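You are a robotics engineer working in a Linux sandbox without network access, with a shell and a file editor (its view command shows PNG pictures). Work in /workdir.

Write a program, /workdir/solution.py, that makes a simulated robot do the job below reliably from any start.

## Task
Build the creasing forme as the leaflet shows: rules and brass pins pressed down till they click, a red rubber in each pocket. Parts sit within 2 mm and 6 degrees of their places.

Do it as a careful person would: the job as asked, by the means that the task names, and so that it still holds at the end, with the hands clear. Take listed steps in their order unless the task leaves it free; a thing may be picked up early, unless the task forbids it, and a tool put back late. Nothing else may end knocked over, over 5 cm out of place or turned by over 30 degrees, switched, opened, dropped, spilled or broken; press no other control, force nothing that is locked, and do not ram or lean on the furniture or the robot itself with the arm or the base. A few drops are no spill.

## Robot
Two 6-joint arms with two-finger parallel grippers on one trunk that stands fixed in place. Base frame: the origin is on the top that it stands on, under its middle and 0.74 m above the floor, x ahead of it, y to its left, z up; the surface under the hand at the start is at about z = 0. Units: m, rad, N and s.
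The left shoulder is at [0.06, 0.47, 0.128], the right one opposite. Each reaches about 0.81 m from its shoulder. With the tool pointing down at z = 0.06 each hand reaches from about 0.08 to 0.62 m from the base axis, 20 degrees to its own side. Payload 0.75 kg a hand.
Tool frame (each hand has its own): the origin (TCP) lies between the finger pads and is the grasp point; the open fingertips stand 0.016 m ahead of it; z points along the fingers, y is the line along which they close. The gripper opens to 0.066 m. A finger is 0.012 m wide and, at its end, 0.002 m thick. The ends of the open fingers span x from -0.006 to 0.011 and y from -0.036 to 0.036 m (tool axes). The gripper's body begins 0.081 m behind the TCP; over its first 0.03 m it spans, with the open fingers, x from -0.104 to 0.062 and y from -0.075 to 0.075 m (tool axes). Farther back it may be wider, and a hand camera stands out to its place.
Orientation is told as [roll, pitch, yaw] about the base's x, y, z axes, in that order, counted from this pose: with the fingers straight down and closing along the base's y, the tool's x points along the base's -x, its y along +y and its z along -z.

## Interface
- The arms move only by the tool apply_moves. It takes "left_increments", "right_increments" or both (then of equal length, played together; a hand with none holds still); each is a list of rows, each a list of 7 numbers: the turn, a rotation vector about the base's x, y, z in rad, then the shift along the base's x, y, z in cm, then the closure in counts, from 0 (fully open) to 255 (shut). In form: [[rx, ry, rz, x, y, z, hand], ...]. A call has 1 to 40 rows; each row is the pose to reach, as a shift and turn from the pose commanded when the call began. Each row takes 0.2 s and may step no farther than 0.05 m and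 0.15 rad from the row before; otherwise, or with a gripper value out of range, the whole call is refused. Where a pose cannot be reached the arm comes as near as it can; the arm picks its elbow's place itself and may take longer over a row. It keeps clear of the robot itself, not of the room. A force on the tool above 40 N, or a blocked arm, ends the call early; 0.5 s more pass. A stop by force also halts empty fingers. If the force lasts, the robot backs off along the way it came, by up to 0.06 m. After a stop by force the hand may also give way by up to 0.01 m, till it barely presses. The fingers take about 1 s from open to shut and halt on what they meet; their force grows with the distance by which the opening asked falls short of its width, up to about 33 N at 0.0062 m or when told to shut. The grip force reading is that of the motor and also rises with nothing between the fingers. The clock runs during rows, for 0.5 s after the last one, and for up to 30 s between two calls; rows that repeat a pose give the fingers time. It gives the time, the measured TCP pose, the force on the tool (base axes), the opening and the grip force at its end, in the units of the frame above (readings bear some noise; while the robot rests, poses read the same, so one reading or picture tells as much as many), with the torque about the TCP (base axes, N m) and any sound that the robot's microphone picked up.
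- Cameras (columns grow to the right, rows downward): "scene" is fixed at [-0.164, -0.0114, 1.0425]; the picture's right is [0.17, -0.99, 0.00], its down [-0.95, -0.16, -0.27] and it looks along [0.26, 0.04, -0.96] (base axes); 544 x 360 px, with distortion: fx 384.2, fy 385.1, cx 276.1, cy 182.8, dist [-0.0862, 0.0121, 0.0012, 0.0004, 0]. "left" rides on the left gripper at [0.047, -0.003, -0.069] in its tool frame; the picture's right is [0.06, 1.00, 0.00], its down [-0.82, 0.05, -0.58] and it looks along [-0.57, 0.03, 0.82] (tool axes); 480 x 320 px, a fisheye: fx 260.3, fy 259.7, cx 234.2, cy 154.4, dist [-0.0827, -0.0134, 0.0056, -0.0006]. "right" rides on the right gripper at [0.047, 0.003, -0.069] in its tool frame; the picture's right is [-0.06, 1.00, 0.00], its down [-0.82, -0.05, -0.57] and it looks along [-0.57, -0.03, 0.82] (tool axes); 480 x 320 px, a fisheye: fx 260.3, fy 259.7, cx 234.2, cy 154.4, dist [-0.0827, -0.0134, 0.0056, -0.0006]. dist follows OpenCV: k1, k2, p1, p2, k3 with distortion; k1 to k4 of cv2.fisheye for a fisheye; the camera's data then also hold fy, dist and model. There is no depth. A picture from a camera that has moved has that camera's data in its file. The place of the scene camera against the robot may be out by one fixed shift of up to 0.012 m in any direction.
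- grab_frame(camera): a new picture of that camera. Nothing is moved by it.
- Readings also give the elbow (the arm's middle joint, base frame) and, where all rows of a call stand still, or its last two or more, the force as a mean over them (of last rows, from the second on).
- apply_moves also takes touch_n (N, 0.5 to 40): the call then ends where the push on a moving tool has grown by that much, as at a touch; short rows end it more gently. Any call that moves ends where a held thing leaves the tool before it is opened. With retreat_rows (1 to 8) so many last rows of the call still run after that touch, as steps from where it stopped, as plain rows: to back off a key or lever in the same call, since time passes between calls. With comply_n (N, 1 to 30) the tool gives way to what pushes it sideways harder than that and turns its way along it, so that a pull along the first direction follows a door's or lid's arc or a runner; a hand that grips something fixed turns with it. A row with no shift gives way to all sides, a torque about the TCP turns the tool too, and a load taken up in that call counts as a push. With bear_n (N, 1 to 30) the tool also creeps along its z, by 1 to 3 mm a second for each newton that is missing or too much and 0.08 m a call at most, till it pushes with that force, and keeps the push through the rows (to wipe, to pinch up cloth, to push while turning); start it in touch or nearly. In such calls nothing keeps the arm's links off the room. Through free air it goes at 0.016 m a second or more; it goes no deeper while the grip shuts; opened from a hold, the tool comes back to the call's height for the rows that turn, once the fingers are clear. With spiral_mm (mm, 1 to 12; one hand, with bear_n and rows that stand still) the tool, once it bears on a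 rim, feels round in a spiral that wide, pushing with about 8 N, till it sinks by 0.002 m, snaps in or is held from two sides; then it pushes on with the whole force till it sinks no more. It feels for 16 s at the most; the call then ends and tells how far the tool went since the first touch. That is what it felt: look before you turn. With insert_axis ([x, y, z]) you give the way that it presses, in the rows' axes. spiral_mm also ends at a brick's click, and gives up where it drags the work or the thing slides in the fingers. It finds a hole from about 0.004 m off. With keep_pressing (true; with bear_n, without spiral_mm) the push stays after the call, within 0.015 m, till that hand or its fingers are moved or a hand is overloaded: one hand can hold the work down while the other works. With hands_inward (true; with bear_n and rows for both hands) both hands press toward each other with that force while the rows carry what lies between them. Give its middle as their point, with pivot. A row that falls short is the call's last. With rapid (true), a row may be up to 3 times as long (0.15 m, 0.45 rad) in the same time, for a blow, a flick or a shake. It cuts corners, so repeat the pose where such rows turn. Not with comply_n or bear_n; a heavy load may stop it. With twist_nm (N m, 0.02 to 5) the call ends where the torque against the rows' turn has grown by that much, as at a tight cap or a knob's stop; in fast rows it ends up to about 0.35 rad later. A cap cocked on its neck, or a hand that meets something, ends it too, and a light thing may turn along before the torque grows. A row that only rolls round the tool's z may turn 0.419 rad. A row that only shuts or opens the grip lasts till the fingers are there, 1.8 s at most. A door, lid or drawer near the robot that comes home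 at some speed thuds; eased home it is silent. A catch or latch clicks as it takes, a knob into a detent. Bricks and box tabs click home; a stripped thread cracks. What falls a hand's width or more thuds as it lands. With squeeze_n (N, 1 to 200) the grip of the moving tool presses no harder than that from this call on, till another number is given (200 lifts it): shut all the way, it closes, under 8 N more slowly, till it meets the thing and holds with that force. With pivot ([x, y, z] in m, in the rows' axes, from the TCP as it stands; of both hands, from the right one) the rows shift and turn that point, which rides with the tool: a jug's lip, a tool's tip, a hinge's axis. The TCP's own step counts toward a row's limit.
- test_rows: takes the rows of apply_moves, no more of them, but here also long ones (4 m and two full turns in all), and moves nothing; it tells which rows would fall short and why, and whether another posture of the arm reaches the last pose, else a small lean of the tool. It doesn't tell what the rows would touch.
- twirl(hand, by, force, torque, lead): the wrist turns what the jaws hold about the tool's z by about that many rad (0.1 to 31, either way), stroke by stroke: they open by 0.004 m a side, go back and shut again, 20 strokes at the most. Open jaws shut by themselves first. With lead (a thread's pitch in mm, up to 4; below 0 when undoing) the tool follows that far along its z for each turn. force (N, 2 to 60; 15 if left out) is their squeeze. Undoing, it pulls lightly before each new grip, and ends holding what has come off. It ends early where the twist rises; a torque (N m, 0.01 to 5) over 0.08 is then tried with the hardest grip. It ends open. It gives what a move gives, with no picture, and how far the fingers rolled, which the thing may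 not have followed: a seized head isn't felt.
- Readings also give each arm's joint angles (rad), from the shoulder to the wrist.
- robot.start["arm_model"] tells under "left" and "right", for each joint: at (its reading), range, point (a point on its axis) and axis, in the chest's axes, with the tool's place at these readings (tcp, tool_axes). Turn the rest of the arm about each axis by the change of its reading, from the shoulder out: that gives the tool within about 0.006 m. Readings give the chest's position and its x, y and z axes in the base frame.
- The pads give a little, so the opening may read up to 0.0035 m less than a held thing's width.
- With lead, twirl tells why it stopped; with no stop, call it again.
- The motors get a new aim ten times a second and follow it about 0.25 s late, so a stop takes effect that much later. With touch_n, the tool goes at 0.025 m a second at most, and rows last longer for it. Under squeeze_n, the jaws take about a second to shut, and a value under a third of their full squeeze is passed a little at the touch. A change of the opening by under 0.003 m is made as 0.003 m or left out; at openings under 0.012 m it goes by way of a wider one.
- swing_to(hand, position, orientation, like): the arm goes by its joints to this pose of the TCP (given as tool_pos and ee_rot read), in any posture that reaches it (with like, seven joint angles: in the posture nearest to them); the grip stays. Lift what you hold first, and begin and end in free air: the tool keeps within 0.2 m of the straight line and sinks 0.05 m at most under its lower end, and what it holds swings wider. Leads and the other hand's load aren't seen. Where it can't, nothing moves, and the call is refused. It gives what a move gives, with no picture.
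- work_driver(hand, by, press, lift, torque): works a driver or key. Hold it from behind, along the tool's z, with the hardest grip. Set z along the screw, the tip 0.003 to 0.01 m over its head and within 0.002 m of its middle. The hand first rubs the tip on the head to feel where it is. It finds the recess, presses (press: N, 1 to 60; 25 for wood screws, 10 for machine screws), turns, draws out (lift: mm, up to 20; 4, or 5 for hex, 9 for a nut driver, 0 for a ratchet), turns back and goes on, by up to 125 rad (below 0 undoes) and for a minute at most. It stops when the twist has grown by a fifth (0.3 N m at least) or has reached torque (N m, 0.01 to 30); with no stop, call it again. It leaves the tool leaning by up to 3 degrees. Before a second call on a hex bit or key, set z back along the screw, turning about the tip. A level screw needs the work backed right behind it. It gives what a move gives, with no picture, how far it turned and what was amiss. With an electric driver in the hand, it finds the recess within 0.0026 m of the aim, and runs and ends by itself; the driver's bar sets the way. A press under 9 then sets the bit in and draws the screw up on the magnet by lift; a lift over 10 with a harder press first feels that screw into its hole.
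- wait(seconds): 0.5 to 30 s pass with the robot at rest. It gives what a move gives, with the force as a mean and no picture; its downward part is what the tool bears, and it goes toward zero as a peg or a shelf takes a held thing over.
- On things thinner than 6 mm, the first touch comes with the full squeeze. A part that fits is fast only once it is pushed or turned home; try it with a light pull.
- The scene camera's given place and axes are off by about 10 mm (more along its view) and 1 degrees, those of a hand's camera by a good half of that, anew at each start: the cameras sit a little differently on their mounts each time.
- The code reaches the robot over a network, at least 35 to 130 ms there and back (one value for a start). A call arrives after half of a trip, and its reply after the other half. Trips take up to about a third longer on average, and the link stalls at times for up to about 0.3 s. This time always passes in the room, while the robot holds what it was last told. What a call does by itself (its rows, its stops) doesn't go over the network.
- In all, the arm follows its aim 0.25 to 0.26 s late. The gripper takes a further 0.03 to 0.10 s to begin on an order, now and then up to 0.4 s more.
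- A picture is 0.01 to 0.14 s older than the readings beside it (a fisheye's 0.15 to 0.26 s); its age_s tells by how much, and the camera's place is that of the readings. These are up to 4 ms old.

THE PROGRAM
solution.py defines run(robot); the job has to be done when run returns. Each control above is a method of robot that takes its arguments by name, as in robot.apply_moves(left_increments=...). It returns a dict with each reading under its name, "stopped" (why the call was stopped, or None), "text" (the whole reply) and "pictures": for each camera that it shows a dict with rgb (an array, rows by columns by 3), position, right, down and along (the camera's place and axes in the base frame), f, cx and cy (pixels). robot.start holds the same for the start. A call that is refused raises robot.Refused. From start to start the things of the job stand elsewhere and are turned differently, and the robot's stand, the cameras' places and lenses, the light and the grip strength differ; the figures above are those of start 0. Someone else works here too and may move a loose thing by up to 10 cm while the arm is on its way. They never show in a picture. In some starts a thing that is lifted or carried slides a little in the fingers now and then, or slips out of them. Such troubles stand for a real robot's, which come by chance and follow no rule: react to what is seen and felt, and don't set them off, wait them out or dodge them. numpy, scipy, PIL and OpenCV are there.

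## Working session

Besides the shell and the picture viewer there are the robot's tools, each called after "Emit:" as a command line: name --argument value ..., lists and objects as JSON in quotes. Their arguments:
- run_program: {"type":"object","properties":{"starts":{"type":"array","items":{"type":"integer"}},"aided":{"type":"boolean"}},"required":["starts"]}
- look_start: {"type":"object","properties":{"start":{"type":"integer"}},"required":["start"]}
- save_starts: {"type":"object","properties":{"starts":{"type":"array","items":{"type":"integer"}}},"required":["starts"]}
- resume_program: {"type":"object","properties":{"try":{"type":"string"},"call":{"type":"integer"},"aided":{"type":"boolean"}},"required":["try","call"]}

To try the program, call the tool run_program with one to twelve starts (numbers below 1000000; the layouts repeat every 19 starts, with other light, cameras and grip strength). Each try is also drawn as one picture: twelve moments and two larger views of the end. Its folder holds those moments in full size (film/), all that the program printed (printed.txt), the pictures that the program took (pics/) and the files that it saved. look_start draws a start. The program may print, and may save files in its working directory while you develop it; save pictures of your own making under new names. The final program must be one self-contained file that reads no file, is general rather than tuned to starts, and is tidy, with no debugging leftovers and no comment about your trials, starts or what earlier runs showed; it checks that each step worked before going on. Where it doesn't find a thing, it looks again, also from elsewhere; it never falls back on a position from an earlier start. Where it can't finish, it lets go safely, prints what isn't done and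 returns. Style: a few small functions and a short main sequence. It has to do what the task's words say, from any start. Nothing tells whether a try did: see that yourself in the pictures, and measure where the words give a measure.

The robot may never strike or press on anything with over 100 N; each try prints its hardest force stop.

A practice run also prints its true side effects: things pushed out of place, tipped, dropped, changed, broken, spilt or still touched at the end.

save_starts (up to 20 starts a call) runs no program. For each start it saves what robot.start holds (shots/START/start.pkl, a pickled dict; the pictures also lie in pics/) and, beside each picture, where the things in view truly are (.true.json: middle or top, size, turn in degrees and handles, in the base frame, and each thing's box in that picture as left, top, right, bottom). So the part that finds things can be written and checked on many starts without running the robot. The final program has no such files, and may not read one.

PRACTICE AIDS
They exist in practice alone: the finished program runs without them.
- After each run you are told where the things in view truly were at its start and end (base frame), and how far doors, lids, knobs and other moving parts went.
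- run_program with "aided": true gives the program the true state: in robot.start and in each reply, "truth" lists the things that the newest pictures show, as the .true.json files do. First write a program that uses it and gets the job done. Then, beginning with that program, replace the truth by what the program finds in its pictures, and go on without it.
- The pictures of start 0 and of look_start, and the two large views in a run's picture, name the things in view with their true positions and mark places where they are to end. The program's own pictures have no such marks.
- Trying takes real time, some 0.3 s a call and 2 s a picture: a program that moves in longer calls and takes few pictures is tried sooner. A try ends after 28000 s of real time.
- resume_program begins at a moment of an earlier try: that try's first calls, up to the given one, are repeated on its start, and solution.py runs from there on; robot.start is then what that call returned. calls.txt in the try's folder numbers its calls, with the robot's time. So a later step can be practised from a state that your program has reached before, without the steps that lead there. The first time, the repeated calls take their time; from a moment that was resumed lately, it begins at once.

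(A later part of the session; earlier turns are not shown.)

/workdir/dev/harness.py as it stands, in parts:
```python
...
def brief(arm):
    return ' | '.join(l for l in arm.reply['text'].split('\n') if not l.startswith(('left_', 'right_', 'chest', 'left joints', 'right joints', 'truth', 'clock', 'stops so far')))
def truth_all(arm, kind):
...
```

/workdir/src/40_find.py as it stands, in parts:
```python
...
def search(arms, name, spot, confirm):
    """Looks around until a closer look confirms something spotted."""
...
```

```bash
cd /workdir; for d in runs/026*; do echo "== $d"; grep -e TROUBLE -e LOST -e '^END' -e 'NOT CLICKED' -e 'press failed' -e '  failed' -e '^    \*' $d/out.txt | grep -v 'heard: snap$' | cut -c1-210 | awk '{if ($0==p) n++; else {if (n) print "   x" n+1; n=0; print} p=$0}' | head -40; done
```

```text
== runs/026_start0
  failed the corner slid over the seat
    * 303.2 heard: pop
  failed the corner slid over the seat
   x3
END [] ej:30/0 ej:30/0 ej:30/0 ej:30/0 lo:28/0 lo:28/0 lo:28/0 lo:28/0 me:28/0 me:28/0 me:28/0 me:28/0 sh:28/0 sh:28/0 sh:28/0 sh:28/0
== runs/026_start1
  failed the corner slid over the seat
   x16
END [] ej:30/0 ej:30/0 ej:30/0 ej:30/0 lo:28/0 lo:28/0 lo:28/0 lo:28/0 me:28/0 me:28/0 me:28/0 me:28/0 sh:28/0 sh:28/0 sh:28/0 sh:28/0
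== runs/026_start10
  failed the corner slid over the seat
   x7
    * 436.2 heard: pop
  failed the corner slid over the seat
   x3
END [] ej:30/0 ej:30/0 ej:30/0 ej:30/0 lo:28/0 lo:28/0 lo:28/0 lo:28/0 me:28/0 me:28/0 me:28/0 me:28/0 sh:28/0 sh:28/0 sh:28/0 sh:28/0
== runs/026_start11
  failed the corner slid over the seat
   x12
LOST? medium rule 0.0015 [0.27 0.07 0.07]  [([0.261, 0.079, 0.055], -90.0, 5, [0.041, 0.069]), ([0.275, -0.218, 0.022], -92.0, 0, [0.01, 0.033]), ([0.311, -0.219, 0.022], -92.0, 0, [0.01, 0.033]), ([0.347, -0.2
TROUBLE the medium rule does not go in
  failed the corner slid over the seat
    * 780.1 stopped in row 4 (right hand): the force on the tool passed its limit at 40 N (the readings are from after the stop); the commanded pose is now the measured one
  press failed stopped in row 4 (right hand): the force on the tool passed its limit at 40 N (the readings are from after the stop); the commanded pose is now the measured one
  NOT CLICKED
  failed the corner slid over the seat
   x2
END ['medium rule'] ej:30/0 ej:30/0 ej:30/0 ej:30/0 lo:28/0 lo:28/0 lo:28/0 lo:28/0 me:20/90 me:28/0 me:28/0 me:28/0 sh:28/0 sh:28/0 sh:28/0 sh:28/0
== runs/026_start13
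    * 116.8 stopped in row 6 (right hand): the held thing left the tool; the commanded pose is now the measured one
LOST? long rule 0.0 [ 0.21 -0.33  0.1 ] snap [([0.175, 0.0, 0.017], 90.0, 0, [0.005, 0.028]), ([0.217, -0.327, 0.022], 59.0, 0, [0.01, 0.033]), ([0.235, -0.295, 0.022], 59.0, 0, [0.01, 0.033]), ([0.254, -0.265,
TROUBLE stopped in row 6 (right hand): the held thing left the tool; the commanded pose is now the measured one
  failed the corner slid over the seat
    * 292.5 stopped in row 5 (left hand): the held thing left the tool; the commanded pose is now the measured one
LOST? medium rule 0.0 [ 0.09 -0.12  0.08]  [([0.16, 0.165, 0.022], 97.0, 0, [0.01, 0.033]), ([0.124, 0.161, 0.022], 97.0, 0, [0.01, 0.033]), ([0.088, 0.157, 0.022], 97.0, 0, [0.01, 0.033]), ([0.09, -0.129, 0.02
TROUBLE stopped in row 5 (left hand): the held thing left the tool; the commanded pose is now the measured one
  failed the corner slid over the seat
   x2
END ['long rule', 'medium rule'] ej:30/0 ej:30/0 ej:30/0 ej:30/0 lo:28/0 lo:33/0 lo:28/0 lo:28/0 me:28/0 me:28/0 me:32/54 sh:28/0 sh:28/0 sh:28/0 sh:28/0 br:28/2
== runs/026_start14
  failed the corner slid over the seat
   x11
    * 575.6 stopped in row 9 (left hand): the held thing left the tool; the commanded pose is now the measured one
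  failed stopped in row 9 (left hand): the held thing left the tool; the commanded pose is now the measured one
LOST? medium rule 0.0 [ 0.08 -0.12  0.05]  [([0.185, 0.168, 0.022], 69.0, 0, [0.01, 0.033]), ([0.151, 0.181, 0.022], 69.0, 0, [0.01, 0.033]), ([0.09, -0.13, 0.018], 90.0, 0, [0.006, 0.03]), ([0.128, -0.13, 0.01
TROUBLE stopped in row 9 (left hand): the held thing left the tool; the commanded pose is now the measured one
  failed the corner slid over the seat
   x4
    * 1000.2 heard: pop
  failed the corner slid over the seat
   x2
END ['medium rule'] ej:30/0 ej:30/0 ej:30/0 ej:30/0 lo:28/0 lo:28/0 lo:28/0 lo:28/0 me:28/0 me:33/52 me:28/0 me:28/0 sh:28/0 sh:28/0 sh:28/0 br:29/2
== runs/026_start3
    * 482.4 left hand out of reach, approached as far as the arm can: row 6 (row 6: the arm would meet the robot's body; short by 0.005 m and 0.017 rad)
  failed the arm fell short
  failed the corner slid over the seat
   x2
    * 682.6 left hand out of reach, approached as far as the arm can: row 5 (row 5: the arm would meet the robot's body; short by 0.004 m and 0.0 rad)
  failed the arm fell short
  failed the corner slid over the seat
    * 801.1 left hand out of reach, approached as far as the arm can: row 2 (row 2: the arm would meet the robot's body; short by 0.026 m and 0.017 rad)
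TROUBLE the arm fell short
    * 813.4 left hand out of reach, approached as far as the arm can: row 2 (row 2: the arm would meet the robot's body; short by 0.017 m and 0.0 rad)
TROUBLE the arm fell short
    * 823.8 left hand out of reach, approached as far as the arm can: row 8 (row 8: the arm would meet the robot's body; short by 0.004 m and 0.017 rad)
TROUBLE the arm fell short
    * 834.5 left hand out of reach, approached as far as the arm can: row 9 (row 9: the arm would meet the robot's body; short by 0.006 m and 0.035 rad)
TROUBLE the arm fell short
    * 847.1 left hand out of reach, approached as far as the arm can: row 21 (row 21: the arm would meet the robot's body; short by 0.004 m and 0.07 rad)
TROUBLE the arm fell short
END ['rubber', 'rubber', 'rubber', 'rubber'] ej:18/0 ej:18/0 ej:18/0 ej:18/0 lo:28/0 lo:28/0 lo:28/0 lo:28/0 me:28/0 me:28/0 me:28/0 me:28/0 sh:28/0 sh:28/0 sh:28/0 br:29/1
== runs/026_start4
  failed the corner slid over the seat
   x7
END [] ej:30/0 ej:30/0 ej:30/0 ej:30/0 lo:28/0 lo:28/0 lo:28/0 lo:28/0 me:28/0 me:28/0 me:28/0 me:28/0 sh:28/0 sh:28/0 sh:28/0 br:28/0
== runs/026_start5
  failed the corner slid over the seat
   x24
LOST? medium rule 0.0018 [ 0.37 -0.08  0.08]  [([0.375, -0.08, 0.058], 90.0, 4, [0.045, 0.071]), ([0.419, 0.27, 0.022], 89.0, 0, [0.01, 0.033]), ([0.51, 0.02, 0.017], -90.0, 0, [0.005, 0.028]), ([0.347, 0.272, 
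TROUBLE a pose is out of reach
  failed the corner slid over the seat
   x10
LOST? medium rule 0.0018 [ 0.36 -0.08  0.08]  [([0.376, -0.082, 0.018], 103.0, 90, [0.017, 0.02]), ([0.362, -0.082, 0.062], 89.0, 13, [0.047, 0.077]), ([0.51, 0.02, 0.017], -90.0, 0, [0.005, 0.028]), ([0.346, 0
TROUBLE the medium rule does not go in
  failed the corner slid over the seat
   x10
LOST? medium rule 0.0018 [ 0.36 -0.08  0.08]  [([0.366, -0.082, 0.018], 120.0, 90, [0.017, 0.02]), ([0.33, -0.069, 0.018], 74.0, 90, [0.017, 0.02]), ([0.51, 0.02, 0.017], -90.0, 0, [0.005, 0.028]), ([0.363, -0.
TROUBLE the medium rule does not go in
  failed the corner slid over the seat
   x5
    * 2118.3 the right upper arm leant on something, up to 4 N
    * 2119.5 the right upper arm leant on something, up to 4 N
  failed the brass pin cannot be tilted at its seat
LOST? brass pin 0.0083 [0.51 0.09 0.08]  [([0.51, 0.09, 0.061], 120.0, 21, [0.048, 0.074])]
TROUBLE the brass pin does not go in
  failed the brass pin cannot be tilted at its seat
    * 2373.4 stopped in row 6 (left hand): the held thing left the tool; the commanded pose is now the measured one
LOST? brass pin 0.0 [0.4  0.11 0.09]  [([0.531, 0.079, 0.022], -77.0, 91, [0.016, 0.028]), ([0.407, 0.109, 0.017], 110.0, 1, [0.006, 0.029])]
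TROUBLE stopped in row 6 (left hand): the held thing left the tool; the commanded pose is now the measured one
  failed the brass pin cannot be tilted at its seat
  failed a pose is out of reach
LOST? brass pin 0.0086 [0.45 0.11 0.06]  [([0.531, 0.079, 0.022], -77.0, 91, [0.016, 0.028])]
TROUBLE a pose is out of reach
    * 2424.9 stopped in row 3 (right hand): the force on the tool passed its limit at 44 N (the readings are from after the stop); the commanded pose is now the measured one
== runs/026_start6
  failed the corner slid over the seat
   x8
TROUBLE the rubber was not seen
    * 1233.3 heard: snap | stopped in row 2 (left hand): the held thing left the tool; the commanded pose is now the measured one
  failed stopped in row 2 (left hand): the held thing left the tool; the commanded pose is now the measured one
LOST? brass pin 0.0 [ 0.18 -0.11  0.11] snap []
TROUBLE stopped in row 2 (left hand): the held thing left the tool; the commanded pose is now the measured one
  failed the corner slid over the seat
   x6
LOST? brass pin 0.0087 [ 0.18 -0.11  0.07]  []
TROUBLE the brass pin does not go in
TROUBLE the brass pin was not gripped
END ['brass pin', 'brass pin'] ej:30/0 ej:30/0 ej:30/0 ej:30/0 lo:28/0 lo:28/0 lo:28/0 lo:28/0 me:28/0 me:28/0 me:28/0 me:28/0 sh:28/0 sh:28/0 sh:28/0 sh:28/0
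== runs/026_start7
    * 3.0 head pan, tilt: [0.033, 1.103]
    * 5.8 head pan, tilt: [0.033, 1.103]
    * 10.0 head pan, tilt: [0.033, 1.103]
    * 13.5 head pan, tilt: [0.033, 1.103]
    * 17.3 head pan, tilt: [0.033, 1.103]
    * 21.3 head pan, tilt: [0.033, 1.103]
    * 23.9 head pan, tilt: [0.033, 1.103]
    * 27.5 head pan, tilt: [0.033, 1.103]
    * 30.9 head pan, tilt: [0.033, 1.103]
    * 34.8 head pan, tilt: [0.033, 1.103]
    * 38.6 head pan, tilt: [0.033, 1.103]
    * 42.6 head pan, tilt: [0.033, 1.103]
    * 45.1 head pan, tilt: [0.033, 1.103]
    * 49.1 head pan, tilt: [0.033, 1.103]
    * 52.4 head pan, tilt: [0.033, 1.103]
    * 57.8 head pan, tilt: [0.033, 1.103]
    * 60.4 head pan, tilt: [0.033, 1.103]
    * 66.0 head pan, tilt: [0.033, 1.103]
    * 67.4 head pan, tilt: [0.033, 1.103]
    * 68.7 head pan, tilt: [0.033, 1.103]
    * 70.1 head pan, tilt: [0.033, 1.103]
    * 71.4 head pan, tilt: [0.033, 1.103]
    * 73.4 head pan, tilt: [0.033, 1.103]
    * 76.9 head pan, tilt: [0.033, 1.103]
    * 78.2 head pan, tilt: [0.033, 1.103]
    * 79.6 head pan, tilt: [0.033, 1.103]
    * 81.1 head pan, tilt: [0.033, 1.103]
    * 83.5 head pan, tilt: [0.033, 1.103]
    * 85.5 head pan, tilt: [0.033, 1.103]
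    * 86.7 head pan, tilt: [0.033, 1.103]
    * 88.2 head pan, tilt: [0.033, 1.103]
    * 89.8 head pan, tilt: [0.033, 1.103]
    * 91.2 head pan, tilt: [0.033, 1.103]
    * 93.7 head pan, tilt: [0.033, 1.103]
    * 96.1 head pan, tilt: [0.033, 1.103]
    * 98.0 head pan, tilt: [0.033, 1.103]
  failed the corner slid over the seat
    * 99.8 head pan, tilt: [0.033, 1.103]
    * 101.2 head pan, tilt: [0.033, 1.103]
    * 102.6 head pan, tilt: [0.033, 1.103]
== runs/026_start9
  failed the corner slid over the seat
   x2
    * 724.5 right hand out of reach, approached as far as the arm can: row 1 (row 1: the arm would meet the robot's body; short by 0.003 m and 0.017 rad)
TROUBLE the arm fell short
    * 737.6 right hand out of reach, approached as far as the arm can: row 6 (row 6: the arm would meet the robot's body; short by 0.005 m and 0.017 rad)
TROUBLE the arm fell short
    * 751.5 right hand out of reach, approached as far as the arm can: row 9 (row 9: the arm would meet the robot's body; short by 0.01 m and 0.105 rad)
TROUBLE the arm fell short
    * 765.8 right hand out of reach, approached as far as the arm can: row 6 (row 6: the arm would meet the robot's body; short by 0.003 m and 0.017 rad)
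TROUBLE the arm fell short
    * 779.6 right hand out of reach, approached as far as the arm can: row 9 (row 9: the arm would meet the robot's body; short by 0.005 m and 0.052 rad)
TROUBLE the arm fell short
    * 864.6 left hand out of reach, approached as far as the arm can: row 6 (row 6: the arm would meet the robot's body; short by 0.003 m and 0.0 rad)
  failed the arm fell short
END ['rubber', 'rubber', 'rubber'] ej:18/0 ej:18/0 ej:30/0 ej:18/0 lo:28/0 lo:28/0 lo:28/0 lo:28/0 me:28/0 me:28/0 me:28/0 me:28/0 sh:28/0 br:29/2 br:28/1
```

```bash
cd /workdir; sed -i "s/'stops so far')))/'stops so far', 'head pan')))/" dev/harness.py; cat > dev/ent.py <<'E'
import sys,glob,re,collections
rows=[]
for f in sorted(glob.glob(f'/workdir/runs/{sys.argv[1]}*/out.txt')):
    st=f.split('start')[1].split('/')[0]; cur=None; kind=None
    for l in open(f):
        m=re.match(r"(long rule|medium rule|short rule|rubber|brass pin) \[\('(\w+)', ([\d.]+), (\d+), array\(\[(.*?)\]\)\)(.*)\]",l)
        if m: kind=m[1]; plan=l; info=(m[2][0],m[4],re.sub(r'\s+','',m[5]),'relay' if m[6] else '')
        if l.startswith('  tamp'): tamp=l
        if l.startswith('  enter'):
            cur=dict(st=st,kind=kind,info=info,att=int(l.split()[1]),l=l.strip(),stages=[],res='?'); rows.append(cur)
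        if l.startswith('    stage'): cur['stages'].append(re.sub(r'\s+',' ',l.split(']')[0].split('[')[1]).strip()+' t'+(re.search(r' t(\d+) ',l) or [0,'?'])[1])
        if l.startswith('  failed') and cur and cur['res']=='?': cur['res']='slid%d'%len(cur['stages']) if 'slid' in l else 'other'
        if l.startswith('  pushed') and cur: cur['res']='nopush'
        if l.startswith('  placed') and cur: cur['res']='OK'
C=collections.defaultdict(collections.Counter)
for r in rows: C[r['kind'],'first' if r['att']==0 else 'even' if r['att']%2==0 else 'odd'][r['res']]+=1
for k in sorted(C): print(k,dict(C[k]))
if len(sys.argv)>2:
    for r in rows:
        if re.search(sys.argv[2],f"{r['kind']} a{r['att']} {r['res']} s{r['st']} "): print(r['st'],r['kind'][:3],*r['info'],r['res'],re.sub(r'\s+',' ',r['l'][6:]),'|',' | '.join(r['stages']))
E
python3 dev/ent.py 026 'rule a0 (slid|nop)'
```

```text
('brass pin', 'even') {'nopush': 5, 'slid1': 3, 'OK': 1}
('brass pin', 'first') {'OK': 26, 'nopush': 10}
('brass pin', 'odd') {'OK': 6, 'nopush': 6, 'slid1': 3, 'other': 1}
('long rule', 'even') {'slid3': 11, 'OK': 9, 'slid1': 4, 'slid2': 1}
('long rule', 'first') {'OK': 24, 'slid3': 15, 'slid1': 6, 'nopush': 2, 'slid4': 2}
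('long rule', 'odd') {'OK': 16, 'nopush': 2, 'slid3': 14, 'slid1': 7, 'slid2': 1, 'slid4': 1}
('medium rule', 'even') {'OK': 6, 'nopush': 10, 'slid2': 1, 'slid4': 2, 'slid1': 11, 'slid3': 1}
('medium rule', 'first') {'OK': 28, 'slid2': 5, 'slid1': 8, 'nopush': 9, 'slid4': 1, 'other': 1}
('medium rule', 'odd') {'nopush': 10, 'OK': 12, 'slid1': 12, 'slid2': 10, 'slid4': 2, 'other': 1, 'slid3': 1}
('rubber', 'even') {'OK': 6}
('rubber', 'first') {'OK': 28, 'nopush': 11, 'slid1': 2}
('rubber', 'odd') {'OK': 7, 'nopush': 5, 'slid1': 1}
('short rule', 'even') {'OK': 8, 'slid1': 2, 'slid2': 1, 'nopush': 2, 'slid3': 1}
('short rule', 'first') {'slid2': 15, 'OK': 26, 'nopush': 4, 'other': 1, 'slid1': 2, 'slid3': 1}
('short rule', 'odd') {'OK': 15, 'slid2': 7, 'nopush': 5, 'slid1': 2}
0 lon l 10 -40.,0.  slid3 0 4 [-1 1] q2 1.91 miss [0.64 0.88 0.26] | -3.16 0.68 -1.06 t13 | -3.7 2.44 -1.57 t3 | 6.97 0.09 -4.82 t3
0 med r 0 30.,-47.  slid2 0 4 [-1 1] q2 1.71 miss [-0.62 -0.78 -1.18] | -3.04 0.48 -1.53 t14 | -3.18 5.19 -0.82 t5
0 sho r 0 -20.,-47.  slid2 0 4 [-1 -1] q2 1.45 miss [-0.2 0.56 0.15] | -2.29 0.27 -1.15 t15 | -2.9 5.49 -0.35 t10
0 sho r 0 80.,47.  nopush 0 4 [-1 1] q2 1.88 miss [ 0.09 -0.29 -1.44] | -4.48 0.26 -1.41 t16 | -4.18 3.12 -0.35 t9 | 2. -1.69 -0.4 t9 | 2.46 -2.72 -0.03 t1
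0 sho r 0 80.,-47.  slid2 0 4 [-1 1] q2 1.97 miss [ 0.88 -0.3 -0.84] | -4.4 0.52 -1.15 t16 | -4.06 5.18 -0.2 t10
1 lon l 0 60.,0.  slid3 0 2 [-1 1] q2 1.37 miss [0.69 0.1 1.72] | -3.07 0.59 -2.31 t13 | -4.76 2.34 -3.12 t1 | 14.29 -2.04 -2.11 t1
1 lon l 0 0.,0.  slid1 0 4 [-1 1] q2 1.67 miss [ 0.27 -0.58 -0.11] | -5.76 3.67 -1.97 t12
1 lon l 0 -100.,0.  slid3 0 4 [-1 1] q2 2.09 miss [-1.1 0.39 -0.13] | -4.52 1.18 -0.81 t13 | -5.8 1.66 -3.2 t1 | 6.79 -1.15 -3.78 t1
1 med r 20 -70.,85.  slid1 0 3 [-1 1] q2 1.41 miss [-1.55 -1.27 -2.89] | -3.56 7.52 -0.04 t14
1 med r 10 -70.,47.  slid2 0 3 [-1 1] q2 1.27 miss [-2.17 0.22 0.52] | 0.08 1.04 -0.33 t15 | -2.41 7.36 -0.38 t6
1 med r 0 30.,-47.  slid1 0 4 [-1 -1] q2 1.59 miss [ 0.59 0.22 -1.67] | -2.99 3.68 0.39 t14
1 sho r 0 -20.,47.  slid2 0 3 [-1 1] q2 1.41 miss [-0.01 -0.31 -1.16] | -3.28 3.43 1.01 t16 | -4.06 3.6 -0.12 t10
1 sho r 0 80.,-47.  slid2 0 4 [-1 1] q2 1.96 miss [ 0.34 1.03 -0.95] | -2.73 0.46 -1.39 t16 | -3.81 6.89 -0.31 t10
1 sho r 0 -20.,-47.  nopush 0 4 [-1 -1] q2 1.41 miss [-0.63 0.54 -0.21] | -2.67 0.31 -0.77 t15 | -2.71 0.32 -0.81 t8 | 0.65 1.04 0.51 t8 | 0.53 1.69 1.39 t1
10 lon l 0 60.,0.  slid3 0 2 [-1 1] q2 1.37 miss [ 0.36 0.03 -2.33] | -4.15 1.98 -0.24 t13 | -4.54 1.32 -0.41 t5 | 13.75 -2.72 -0.89 t2
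10 lon l 0 0.,0.  slid3 0 4 [-1 1] q2 1.67 miss [-0.32 0.12 -0.15] | -5.37 0.87 -0.4 t13 | -6.12 1.19 -1.21 t4 | 11.41 -2.05 -1.28 t2
10 lon l 0 -100.,0.  slid3 0 4 [-1 1] q2 2.08 miss [ 0.03 -1.29 -0.46] | -4.73 2.18 -0.14 t13 | -5.83 2.56 -1.81 t3 | 7.35 -1.1 -3.31 t1
10 med r 35 30.,-85.  nopush 0 4 [-1 -1] q2 2.21 miss [ 0.59 -0.56 0.07] | -1.06 -0.19 -3.4 t14 | -4.5 -0.02 0.18 t7 | 2.28 -0.65 -0.09 t7 | 1.06 -0.34 -2.29 t4
10 med r 20 30.,-47.  nopush 0 4 [-1 -1] q2 1.23 miss [ 0.36 0.46 -0.45] | -3.15 0.97 -1.23 t14 | -4.78 2.6 -0.35 t7 | 0.71 1.82 -0.33 t6 | 1.53 1.66 0.36 t1
10 sho r 0 80.,-47.  nopush 0 4 [-1 1] q2 1.96 miss [-0.3 -0.11 0.02] | -2.67 0.56 -1.06 t16 | -2.81 0.29 -3.22 t9 | 2.02 -0.46 -0.49 t9 | 2.34 -0.59 -0.59 t2
11 lon l 0 0.,0.  nopush 0 4 [-1 1] q2 1.67 miss [ 0.74 -0.44 -0.64] | -4.95 1.53 -0.69 t13 | -5.69 1.45 -2.33 t2 | -1.01 0.04 -4.06 t1 | -0.85 -0.42 -5. t5
11 lon l 0 -40.,0.  slid4 0 4 [-1 1] q2 1.85 miss [-0.02 -0.64 -1. ] | -5.52 2.06 -0.56 t13 | -6.02 2.11 -1.21 t4 | -0.27 0.13 -2.47 t2 | 8.13 -3.18 0.03 t0
11 med r 20 -70.,85.  nopush 0 3 [-1 1] q2 1.42 miss [-0.61 -0.83 -0.11] | -3.72 -0.03 -2.87 t14 | -1.87 0.22 -5.71 t6 | -0.26 -0.35 -4.62 t8 | 0.7 -0.36 -5.73 t3
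11 med r 20 -70.,85.  slid2 0 4 [-1 1] q2 1.43 miss [ 0.38 1.02 -0.15] | -4.48 2.57 -0.88 t14 | -3.65 5.48 -1.3 t5
11 med r 20 -70.,47.  slid4 0 4 [-1 1] q2 1.51 miss [-0.76 -0.07 0.1 ] | -1.82 0.77 -2.64 t14 | -2.54 2.88 -2.53 t7 | 3.11 -1.93 -2.62 t7 | 4.02 -3.19 -2.76 t0
11 med r 10 30.,-85.  nopush 0 4 [-1 -1] q2 1.83 miss [0.07 0.09 0.6 ] | -2.41 0.88 -0.93 t14 | -2.05 1.55 -0.25 t7 | 0.14 0.63 -0.45 t7 | 2.3 0.23 -1.1 t2
13 lon r 0 0.,0.  slid3 0 4 [-1 -1] q2 1.92 miss [ 0.21 -0.15 0.27] | -4.79 2.11 -0.51 t13 | -5.44 2.61 -1.15 t4 | 10.33 -1.52 -2.65 t0
13 med l 20 -70.,85.  nopush 0 4 [-1 1] q2 1.28 miss [-0.67 1.19 2.23] | -2.49 -0.2 -3.83 t14 | -2.19 0.38 -4.42 t6 | 0.56 -0.04 -2.66 t12 | 0.97 -0.19 -5.5 t6
13 med r 28 -70.,85.  nopush 0 4 [-1 1] q2 2.54 miss [ 0.06 1.95 -1.05] | -3.28 0.93 -0.07 t11 | -1.77 2.11 -0.16 t6 | -0.38 1.08 0.86 t7 | 2.1 1.33 2.93 t6
14 lon r 0 60.,0.  slid3 0 4 [-1 -1] q2 1.66 miss [-0.74 0.21 -0.35] | -3.64 1.39 -0.29 t13 | -4.7 1.59 -0.55 t5 | 12.64 -2.54 -0.29 t3
14 lon r 0 0.,0.  slid3 0 4 [-1 -1] q2 1.92 miss [0.11 0.4 0.43] | -4.25 2.36 -0.14 t13 | -5.55 3.28 -2.16 t2 | 8.82 -0.11 -3.08 t1
14 lon r 0 -40.,0.  slid3 0 4 [-1 -1] q2 2.07 miss [-0.02 -0.38 -0.84] | -4.28 2.16 -0.23 t13 | -5.35 0.79 -2.03 t2 | 8.66 -2.18 -1.44 t1
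14 lon r 0 -100.,0.  slid4 0 4 [-1 -1] q2 2.28 miss [0.98 0.08 0.9 ] | -5.17 1.82 -0.8 t13 | -4.61 1.58 -2.96 t1 | -0.8 0.25 -3.78 t1 | 4.38 0.04 -5.05 t8
14 med l 20 -70.,85.  slid1 0 4 [-1 1] q2 1.25 miss [ 0.02 -0.19 -3.52] | -1.12 11.34 -0.61 t13
14 med l 20 -70.,85.  nopush 0 4 [-1 1] q2 1.27 miss [-0.16 1.44 1.89] | -4.8 -3.58 0.58 t15 | -4.59 -1.88 0.54 t8 | -1.54 -2.09 -0.32 t8 | -0.24 -2.21 -0.65 t0
14 med l 0 30.,-85.  slid2 0 3 [-1 -1] q2 1.30 miss [-0.39 0.52 -1.04] | -4.2 0.41 -1.8 t14 | -6.07 4.23 -0.95 t6
14 sho l 0 80.,47.  slid2 0 4 [-1 -1] q2 1.75 miss [-0.05 -0.44 0.79] | -4.54 -1.68 -0.83 t16 | -4.65 5.07 -0.72 t8
14 sho l 0 80.,-47.  slid2 0 4 [-1 -1] q2 1.69 miss [-0.13 0.97 -1.15] | -3.7 0.43 -1.28 t15 | -2.72 4.8 -0.5 t8
3 sho l 10 -20.,-47.  slid2 0 4 [-1 -1] q2 1.50 miss [-0.06 0.57 -1.6 ] | -6.01 3.09 -0.12 t16 | -5.13 3.64 -0.58 t10
3 sho l 0 80.,47.  slid2 0 4 [-1 -1] q2 2.15 miss [-0.37 -0.9 0.4 ] | -5.48 0.66 -1.07 t16 | -5.12 6.35 -0.79 t8
4 lon l 0 0.,0.  nopush 0 4 [-1 1] q2 1.67 miss [ 0.07 -0.03 0.4 ] | -5.64 3.15 0.35 t12 | -6.62 1.36 -1.98 t1 | 1.61 -0.57 -3.14 t1 | 1.86 -0.14 -5.51 t3
4 sho r 0 80.,-47.  slid2 0 4 [-1 1] q2 1.95 miss [ 0.32 0.18 -1.07] | -3.79 0.9 -0.85 t16 | -4.97 5.13 -0.12 t10
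5 lon r 28 0.,0. relay slid1 0 2 [1 1] q2 1.35 miss [-0.56 -0.03 -0.74] | -6.47 4.11 -0.24 t?
5 lon r 28 0.,0. relay slid1 0 4 [-1 1] q2 1.50 miss [ 0.2 -0.18 -0.67] | -5.88 4.05 -0.57 t13
5 lon r 28 0.,0.  slid1 0 2 [1 1] q2 1.35 miss [-0.25 0.09 -1.36] | -8.08 4.18 -1.03 t13
5 lon r 10 -40.,0.  slid1 0 2 [-1 -1] q2 1.31 miss [ 0.66 -0.58 0.08] | -7.65 4.78 -0.15 t?
5 lon r 0 -100.,0.  slid1 0 3 [-1 -1] q2 1.41 miss [0.33 0.21 0.15] | -8.9 5.49 -1.9 t?
5 med l 35 30.,-85.  slid1 0 2 [1 1] q2 1.28 miss [-0.24 0.19 0.76] | -6.23 3.75 -0.07 t15
5 med l 28 -70.,47.  slid1 0 3 [-1 -1] q2 1.29 miss [ 0.41 -0.31 -0.94] | -6.94 7.98 -1.66 t13
5 med l 28 -70.,47.  slid1 0 3 [-1 -1] q2 1.28 miss [ 0.13 -0.6 -0.88] | -7.24 7.26 2.05 t14
5 med l 28 -70.,47.  slid1 0 3 [-1 -1] q2 1.30 miss [ 0.78 -0.95 0.4 ] | -8.08 9.07 -0.36 t13
5 sho l 0 80.,47. relay slid1 0 3 [-1 -1] q2 1.55 miss [ 0.37 0.26 -0.52] | -5.87 5.06 -0.36 t16
5 sho l 0 80.,47. relay slid3 0 3 [-1 1] q2 1.45 miss [ 0.47 0.25 -1.04] | -4.27 2.22 0.03 t? | -4.46 1.83 -0.43 t? | 8.52 -7.2 -0.46 t?
5 sho l 0 80.,47.  slid1 0 3 [-1 -1] q2 1.57 miss [ 0.03 -0.04 -0.75] | -6.31 5.49 -0.43 t15
6 lon l 0 60.,0.  slid3 0 2 [-1 1] q2 1.39 miss [-0.03 -0.02 -0.15] | -3.7 0.57 -3. t13 | -4.63 1.76 -2.12 t2 | 15.36 -2.32 -1.37 t1
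6 lon l 0 -40.,0.  slid3 0 4 [-1 1] q2 1.85 miss [ 0. -0.32 0.53] | -5.2 2.65 -1.03 t12 | -5.84 1.87 -2.79 t2 | 9.32 -1.57 -2.73 t0
6 lon l 0 -100.,0.  slid3 0 4 [-1 1] q2 2.09 miss [ 0.45 0.11 -0.46] | -3.13 2.33 -0.36 t13 | -4.41 2.26 -2.96 t1 | 5.94 -1.26 -3.51 t1
6 med r 20 -70.,85.  slid2 0 4 [-1 1] q2 1.44 miss [ 0.16 0.05 -1.72] | -3.61 1.14 -0.73 t14 | -4.7 4.75 -0.41 t6
6 med r 10 30.,-47.  nopush 0 4 [-1 -1] q2 1.43 miss [0.04 0.01 0.08] | -3.24 0.92 -1.22 t14 | -4.12 3.46 -0.31 t7 | 1.98 0.73 -0.3 t7 | 0.5 1.06 -0.24 t0
6 sho r 0 -20.,-47.  slid2 0 4 [-1 -1] q2 1.42 miss [0.13 0.65 0.34] | -3.14 0.54 -0.89 t16 | -2.62 7.72 -0.14 t10
6 sho r 0 -20.,47.  nopush 0 3 [-1 1] q2 1.43 miss [ 0.41 0.19 -0.8 ] | -4.03 3.26 0.7 t16 | -4.2 3.37 -0.05 t11 | 1.38 -1.07 -0.09 t10 | 1.73 -2.01 -0.14 t0
7 lon l 0 60.,0.  slid3 0 2 [-1 1] q2 1.39 miss [ 0.57 0.41 -1.12] | -3.64 1.24 -0.9 t13 | -4.09 2.53 -0.56 t4 | 12.69 0.02 -2.38 t0
7 lon l 0 -100.,0.  slid3 0 4 [-1 1] q2 2.10 miss [-0.12 -0.39 0.34] | -5.52 2.34 -1.11 t13 | -5.84 1.95 -1.78 t3 | 8.08 -3.48 -2.35 t1
7 med r 10 30.,-47.  nopush 0 4 [-1 1] q2 1.49 miss [ 0.61 0.29 -1.59] | -4.83 1.02 -1.46 t15 | -3.85 0.57 -3.2 t5 | 0.79 -0.36 -1.01 t5 | 1.74 -0.08 -1.99 t4
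7 med r 10 30.,-47.  slid1 0 4 [-1 -1] q2 1.52 miss [-1.76 -0.26 -2.02] | -5.26 9.95 -0.38 t22
7 sho r 0 80.,47.  slid2 0 4 [-1 1] q2 1.89 miss [-1.06 -0.15 -0.34] | -2.5 0.46 -1.57 t16 | -2.31 5.23 -0.55 t9
7 sho r 0 80.,-47.  slid2 0 4 [-1 1] q2 1.96 miss [ 0.61 -0.53 0.19] | -2.48 0.61 -1.38 t17 | -2.72 7.27 -0.71 t8
7 sho r 0 -20.,47.  slid2 0 3 [-1 1] q2 1.42 miss [-0.11 0.89 -0.63] | -3.51 0.55 -1.9 t15 | -3. 8.72 -0.99 t8
9 sho r 0 -20.,-47.  slid2 0 4 [-1 1] q2 1.52 miss [-0.46 0.63 0.41] | -3.16 0.44 -1.41 t16 | -3.06 7.16 -0.22 t10
9 sho r 0 -20.,47.  slid2 0 3 [-1 1] q2 1.45 miss [-0.27 0.47 -0.83] | -3.37 0.35 -1.67 t14 | -3.24 6.75 -0.84 t7
```

```bash
cd /workdir; python3 dev/ent.py 026 's5 ' | tail -n +16 | cut -c1-200 | head -50; python3 dev/ent.py 026 'medium.*s11 ' | tail -n +16 | cut -c1-200; grep -e offsets -e fingers runs/026_start5/out.txt runs/026_start11/out.txt
```

```text
5 lon r 28 0.,0. relay slid1 0 2 [1 1] q2 1.35 miss [-0.56 -0.03 -0.74] | -6.47 4.11 -0.24 t?
5 lon r 28 0.,0. relay slid1 1 2 [-1 1] q2 1.23 miss [ 0.53 0.28 -2.17] | -0.74 5.32 -0.4 t?
5 lon r 28 0.,0. relay slid1 2 2 [1 1] q2 1.34 miss [ 0.65 -0.5 1.02] | -5.57 4.62 -0.48 t?
5 lon r 28 0.,0. relay slid1 3 2 [1 1] q2 1.33 miss [ 0.45 -0.46 -1.65] | -6.7 3.58 0.18 t13
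5 lon r 28 0.,0. relay slid1 4 2 [1 1] q2 1.33 miss [ 0.17 -0.37 -0.4 ] | -7.31 4.34 -0.34 t13
5 lon r 28 0.,0. relay slid1 5 2 [-1 1] q2 1.21 miss [-0.61 0.58 -3.52] | 0.75 7.08 -0.46 t?
5 lon r 28 0.,0. relay slid2 6 2 [1 1] q2 1.32 miss [ 0.8 -0.3 -0.3] | -3.1 0.85 -1.66 t? | -6.85 4.66 -0.69 t4
5 lon r 28 0.,0. relay slid1 7 2 [1 1] q2 1.33 miss [-0.26 0.6 -1.42] | -6.13 5.31 0.42 t?
5 lon r 28 0.,0. relay OK 8 2 [1 1] q2 1.32 miss [ 0.4 -0.14 1.88] | -3.39 0.37 -3.63 t? | -2.78 0.3 -6.07 t5 | -0.03 -0.11 -5.42 t5 | 0.6 0.21 -7.4 t?
5 lon r 28 0.,0. relay slid1 0 4 [-1 1] q2 1.50 miss [ 0.2 -0.18 -0.67] | -5.88 4.05 -0.57 t13
5 lon r 28 0.,0. relay OK 1 4 [-1 -1] q2 1.03 miss [ 0.53 -0.94 -1.14] | -0.08 0.42 -1.9 t14 | -1.56 0.37 -4.15 t5 | -0.21 -0.02 -4.39 t5 | 0.88 0.06 -3.09 t3
5 lon r 28 0.,0.  slid1 0 2 [1 1] q2 1.35 miss [-0.25 0.09 -1.36] | -8.08 4.18 -1.03 t13
5 lon r 28 0.,0.  slid1 1 2 [-1 1] q2 1.23 miss [-0.75 0.13 -1.35] | 1.44 4.08 0.32 t?
5 lon r 28 0.,0.  slid1 2 2 [1 1] q2 1.35 miss [-0.48 0.19 -0.48] | -6.83 3.93 -0.63 t13
5 lon r 28 0.,0.  slid1 3 2 [1 1] q2 1.34 miss [0.73 0.2 0.02] | -8.24 4.5 0.36 t13
5 lon r 28 0.,0.  slid3 4 2 [1 1] q2 1.34 miss [-0.05 -1.76 3.35] | -3.33 2. -1.05 t13 | -6.35 2.96 -3.72 t0 | 9.39 -4.29 -3.41 t0
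5 lon r 28 0.,0.  slid1 5 2 [-1 1] q2 1.22 miss [0.64 0.36 0.92] | 1.5 3.8 -0.25 t?
5 lon r 28 0.,0.  OK 6 2 [1 1] q2 1.34 miss [ 0.14 -0.77 -0.04] | -3.61 0.42 -2.63 t14 | -4. 0.29 -3.57 t7 | 0.25 -0.43 -4.22 t7 | 0.56 0.17 -6.54 t2
5 lon r 10 -40.,0.  slid1 0 2 [-1 -1] q2 1.31 miss [ 0.66 -0.58 0.08] | -7.65 4.78 -0.15 t?
5 lon r 10 -40.,0.  OK 1 2 [ 1 -1] q2 1.16 miss [0.58 0.57 1.45] | -3.67 -0.35 -4.07 t? | -3.07 0.42 -5.06 t? | -0.39 0.07 -5.06 t? | -0.01 -0.08 -5.06 t?
5 lon r 0 -100.,0.  slid1 0 3 [-1 -1] q2 1.41 miss [0.33 0.21 0.15] | -8.9 5.49 -1.9 t?
5 lon r 0 -100.,0.  slid2 1 3 [-1 1] q2 0.96 miss [-0.05 -0.31 0.52] | -1.91 0.86 -1.35 t? | -2. 3.51 0.8 t?
5 lon r 0 -100.,0.  OK 2 3 [-1 -1] q2 1.41 miss [-0.21 -0.26 1.18] | -3.73 -0.15 -3.91 t? | -4.25 0.05 -4.22 t? | -0.56 -0.47 -3.61 t? | 0. -0.49 -6.53 t?
5 med l 35 30.,-85.  slid1 0 2 [1 1] q2 1.28 miss [-0.24 0.19 0.76] | -6.23 3.75 -0.07 t15
5 med l 35 30.,-85.  OK 1 2 [-1 1] q2 1.05 miss [-0.09 -0.52 0.31] | -2.91 -0.24 -3.99 t13 | -3.67 0.36 -4.65 t6 | -0.68 -0.26 -5.38 t6 | -0.14 0.22 -5.76 t1
5 med l 28 -70.,47.  slid1 0 3 [-1 -1] q2 1.29 miss [ 0.41 -0.31 -0.94] | -6.94 7.98 -1.66 t13
5 med l 28 -70.,47.  nopush 1 3 [-1 1] q2 0.90 miss [ 0.12 0.73 -0.34] | -1.75 1.49 -2.1 t17 | -2.5 0.83 -1.74 t8 | 1.15 0.53 -0.18 t11 | 1.52 0.46 -3.36 t6
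5 med l 28 -70.,47.  slid1 2 3 [-1 -1] q2 1.28 miss [0.03 0.63 0.08] | -5.91 8.78 -1.89 t13
5 med l 28 -70.,47.  slid1 3 3 [ 1 -1] q2 0.94 miss [0.53 0.35 0.78] | 2.54 11.3 -2.97 t13
5 med l 28 -70.,47.  nopush 4 3 [-1 -1] q2 1.27 miss [ 0.44 -0.45 -0.68] | -3.14 1.73 -2.01 t19 | -3.05 0.7 -4.66 t5 | 1.1 -0.49 -2.77 t12 | 1.74 -0.55 -5.12 t6
5 med l 28 -70.,47.  nopush 5 3 [-1 -1] q2 1.26 miss [-0.07 0.6 0.54] | -3.56 0.97 -3.04 t17 | -2.44 0.64 -4.9 t7 | -0. -0.51 -4.14 t10 | 1.19 -0.54 -5.49 t5
5 med l 28 -70.,47.  nopush 6 3 [-1 -1] q2 1.25 miss [-0.26 -0.01 -0.46] | -2.35 1.39 -2.11 t19 | -0.98 0.74 -4.42 t8 | 0.81 -0.04 -2.81 t12 | 1.67 -0.23 -4.92 t7
5 med l 28 -70.,47.  nopush 7 3 [-1 1] q2 0.85 miss [ 0.23 -0.62 0.4 ] | -1.63 0.21 -3.36 t14 | -1.73 0.59 -3.66 t5 | 0.59 0.34 -1.59 t11 | 1.42 0.18 -4.15 t6
5 med l 28 -70.,47.  slid1 8 3 [-1 -1] q2 1.24 miss [ 0.15 -0.24 -0.47] | -7.83 7.76 -1.28 t14
5 med l 28 -70.,47.  slid2 9 3 [ 1 -1] q2 0.87 miss [ 0.01 0.98 -0.63] | -2.69 1.73 -3.32 t16 | -0.45 5.49 -1.95 t3
5 med l 28 -70.,47.  slid1 0 3 [-1 -1] q2 1.28 miss [ 0.13 -0.6 -0.88] | -7.24 7.26 2.05 t14
5 med l 28 -70.,47.  slid2 1 3 [-1 1] q2 0.93 miss [-0.35 -0.67 1.56] | -3.25 1.65 -0.32 t13 | -2.46 3.82 -0.17 t6
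5 med l 28 -70.,47.  slid1 2 3 [-1 -1] q2 1.29 miss [ 0.02 -0. -1.23] | -7.63 5.76 2.25 t14
5 med l 28 -70.,47.  slid1 3 3 [ 1 -1] q2 0.93 miss [0.02 0.05 0.57] | 2.06 11.22 -2.06 t12
5 med l 28 -70.,47.  slid1 4 3 [-1 -1] q2 1.24 miss [ 0.42 0.25 -0.74] | -6.71 9.23 0.29 t14
5 med l 28 -70.,47.  slid1 5 3 [-1 -1] q2 1.22 miss [ 0.61 0.12 -0.92] | -8.62 9.37 1.77 t14
5 med l 28 -70.,47.  slid1 6 3 [-1 -1] q2 1.22 miss [-0.62 -0.06 0.57] | -7.43 6.8 1.92 t14
5 med l 28 -70.,47.  slid2 7 3 [-1 1] q2 0.84 miss [ 1.14 -0.46 -0.11] | -1.17 1.53 -0.37 t13 | -0.03 3.57 -0.23 t7
5 med l 28 -70.,47.  slid1 8 3 [-1 -1] q2 1.23 miss [ 0.33 0.17 -1.03] | -7.09 7.74 0.14 t14
5 med l 28 -70.,47.  slid1 9 3 [ 1 -1] q2 0.87 miss [ 0.35 -0.39 -1.39] | 1.73 12.38 -1.31 t14
5 med l 28 -70.,47.  slid1 0 3 [-1 -1] q2 1.30 miss [ 0.78 -0.95 0.4 ] | -8.08 9.07 -0.36 t13
5 med l 28 -70.,47.  slid2 1 3 [-1 1] q2 0.93 miss [-0.01 0.53 1.4 ] | -2.81 1.69 0.17 t14 | -2.81 3.91 0.37 t7
5 med l 28 -70.,47.  slid1 2 3 [-1 -1] q2 1.29 miss [-0.16 -0.3 -0.6 ] | -6.96 8.23 -0.31 t13
5 med l 28 -70.,47.  slid1 3 3 [ 1 -1] q2 0.98 miss [0.24 0.76 0.69] | 2.23 10.59 -2.34 t14
5 med l 28 -70.,47.  slid1 4 3 [-1 -1] q2 1.29 miss [ 0.65 -0.22 -1.05] | -8.29 7.77 0.21 t14
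11 med r 20 -70.,85.  nopush 0 3 [-1 1] q2 1.42 miss [-0.61 -0.83 -0.11] | -3.72 -0.03 -2.87 t14 | -1.87 0.22 -5.71 t6 | -0.26 -0.35 -4.62 t8 | 0.7 -0.36 -5.73 t3
11 med r 20 -70.,85.  slid1 1 3 [-1 -1] q2 1.19 miss [ 0.88 -0.05 -0.72] | 0.05 9.36 -0.72 t15
11 med r 20 -70.,85.  slid4 2 3 [-1 1] q2 1.43 miss [-1.34 -0.19 0.98] | -3.28 1.71 -2.89 t20 | -1.97 0.97 -5.29 t7 | 3. -1.01 -4.94 t6 | 4.2 -0.51 -9.5 t2
11 med r 20 -70.,85.  slid1 3 3 [1 1] q2 1.11 miss [ 0.41 0.54 -0.81] | -1.88 8.66 -5.11 t16
11 med r 20 -70.,85.  slid1 4 4 [-1 1] q2 1.45 miss [-0.24 0.11 -0.56] | -5.03 7.22 -0.05 t15
11 med r 20 -70.,85.  slid2 5 4 [ 1 -1] q2 0.86 miss [-0.26 -0.36 0.28] | -4.81 2.63 -2.07 t17 | -4.3 4.46 -3.56 t1
11 med r 20 -70.,85.  nopush 6 4 [-1 1] q2 1.45 miss [-0.92 0.51 0.15] | -4.04 0.4 -2.93 t15 | -1.56 0.26 -6.63 t6 | 0.33 -0.06 -5.11 t10 | 2.04 -0.48 -5.29 t7
11 med r 20 -70.,85.  slid2 7 4 [-1 1] q2 1.45 miss [ 0.56 1.12 -0.42] | -3.78 0.95 -1.62 t20 | -4.39 6.83 -1.19 t13
11 med r 20 -70.,85.  nopush 8 4 [-1 1] q2 1.45 miss [0.52 0.92 1.62] | -4.62 0.45 -2.69 t17 | -2.79 0.25 -7.51 t10 | 0.64 0.09 -6.2 t13 | 1.84 -0.22 -6.8 t7
11 med r 20 -70.,85.  nopush 9 4 [-1 -1] q2 1.23 miss [ 0.15 -0.35 -1.11] | -1.77 0.28 -2.91 t17 | -2.56 0.46 -3.36 t12 | 1.09 0.42 -3.15 t12 | 1.49 0.03 -4.89 t6
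11 med r 20 -70.,85.  slid2 0 4 [-1 1] q2 1.43 miss [ 0.38 1.02 -0.15] | -4.48 2.57 -0.88 t14 | -3.65 5.48 -1.3 t5
11 med r 20 -70.,85.  OK 1 3 [-1 -1] q2 1.19 miss [ 0.27 -0.6 1.47] | -2.62 0.09 -2.97 t14 | -3.12 0.55 -3.18 t7 | -0.19 0.49 -2.03 t7 | 0.33 0.35 -3.58 t2
11 med r 20 -70.,85.  OK 0 4 [-1 -1] q2 1.80 miss [-1.07 0.78 2.48] | -4.87 0.12 -2.87 t13 | -4.27 0.31 -4.97 t4 | -1.34 -0.33 -4.22 t4 | -0.67 0.04 -7.06 t3
11 med r 20 -70.,47.  slid4 0 4 [-1 1] q2 1.51 miss [-0.76 -0.07 0.1 ] | -1.82 0.77 -2.64 t14 | -2.54 2.88 -2.53 t7 | 3.11 -1.93 -2.62 t7 | 4.02 -3.19 -2.76 t0
11 med r 20 -70.,47.  nopush 1 4 [-1 -1] q2 1.32 miss [ 0.43 -0.01 -0.32] | -2.04 0.85 -2.65 t90 | -1.76 2.31 -2.31 t7 | 1.85 1.56 -2.42 t7 | 1.45 1.69 -2.56 t0
11 med r 20 -70.,47.  OK 2 4 [-1 1] q2 1.48 miss [-0.3 -0.17 -0.73] | -2.71 -0.05 -2.47 t14 | -1.07 0.18 -3.36 t7 | -0.21 -0.17 -2.7 t8 | 0.7 0.07 -3.89 t2
11 med r 10 30.,-85.  nopush 0 4 [-1 -1] q2 1.83 miss [0.07 0.09 0.6 ] | -2.41 0.88 -0.93 t14 | -2.05 1.55 -0.25 t7 | 0.14 0.63 -0.45 t7 | 2.3 0.23 -1.1 t2
11 med r 10 30.,-85.  slid4 1 4 [ 1 -1] q2 1.61 miss [-0.25 0.44 -0.73] | -2.81 0.47 -1.32 t14 | -2.73 2.06 -1.78 t4 | 2.21 -0.23 -1.98 t3 | 3.6 -0.95 2.13 t5
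11 med r 10 30.,-85.  OK 2 4 [-1 -1] q2 1.85 miss [ 0.31 0.26 -0.46] | -1.45 0.16 -2.56 t15 | -1.8 0.26 -3.29 t9 | 0.11 -0.18 -3.42 t9 | 0.78 -0.23 -5.06 t2
runs/026_start5/out.txt:fingers 163 0.9157303370786517 [-0.22  0.08 -0.18  0.66  1.35  2.03]
runs/026_start5/out.txt:offsets [-1.62 -0.05 -0.25  1.63  0.38 -2.82] [435.29  -6.73] 91.20882114667748 [0.43 1.48 0.94 2.   1.74 1.02]
runs/026_start5/out.txt:fingers 164 0.9213483146067416 [-0.07  0.05 -0.09 -0.05 -0.17 -0.09]
runs/026_start5/out.txt:offsets [-1.11 -0.62  0.69  1.7  -0.09 -2.55] [429.83  -8.92] 90.98589451661468 [0.49 1.09 0.94 1.82 1.46 1.85]
runs/026_start5/out.txt:fingers 175 0.9831460674157303 [-0.25  0.03  0.46 -8.49  2.62 -3.97]
runs/026_start5/out.txt:offsets [-6.52 -0.25 -0.85 10.7  -1.86 -1.14] [461.75 -19.84] 86.38903754335182 [ 1.01  2.17  1.76  0.99 12.73  0.66]
runs/026_start5/out.txt:fingers 165 0.9269662921348315 [-0.03  0.02 -0.02 -0.03 -0.05  0.01]
runs/026_start5/out.txt:offsets [-0.58 -0.19  0.03  1.7   0.17 -2.45] [426.42 -13.29] 90.62387147227028 [0.32 1.01 0.66 2.45 1.23 0.63]
runs/026_start11/out.txt:fingers 176 0.9887640449438202 [-0.24  0.15 -0.54 -1.86  6.25  0.42]
runs/026_start11/out.txt:offsets [-0.36 -0.59  0.49  2.09 -2.43 -1.92] [180.73   6.21] -90.0085930735556 [0.92 0.95 0.48 2.2  0.77 0.52]
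runs/026_start11/out.txt:fingers 169 0.949438202247191 [-0.04  0.59  0.32 -2.19  1.59  4.41]
runs/026_start11/out.txt:offsets [ 0.36  0.63 -0.84 -0.77 -2.4   3.52] [186.35  12.37] -89.51634808746196 [0.94 0.49 0.5  2.38 1.56 0.69]
```

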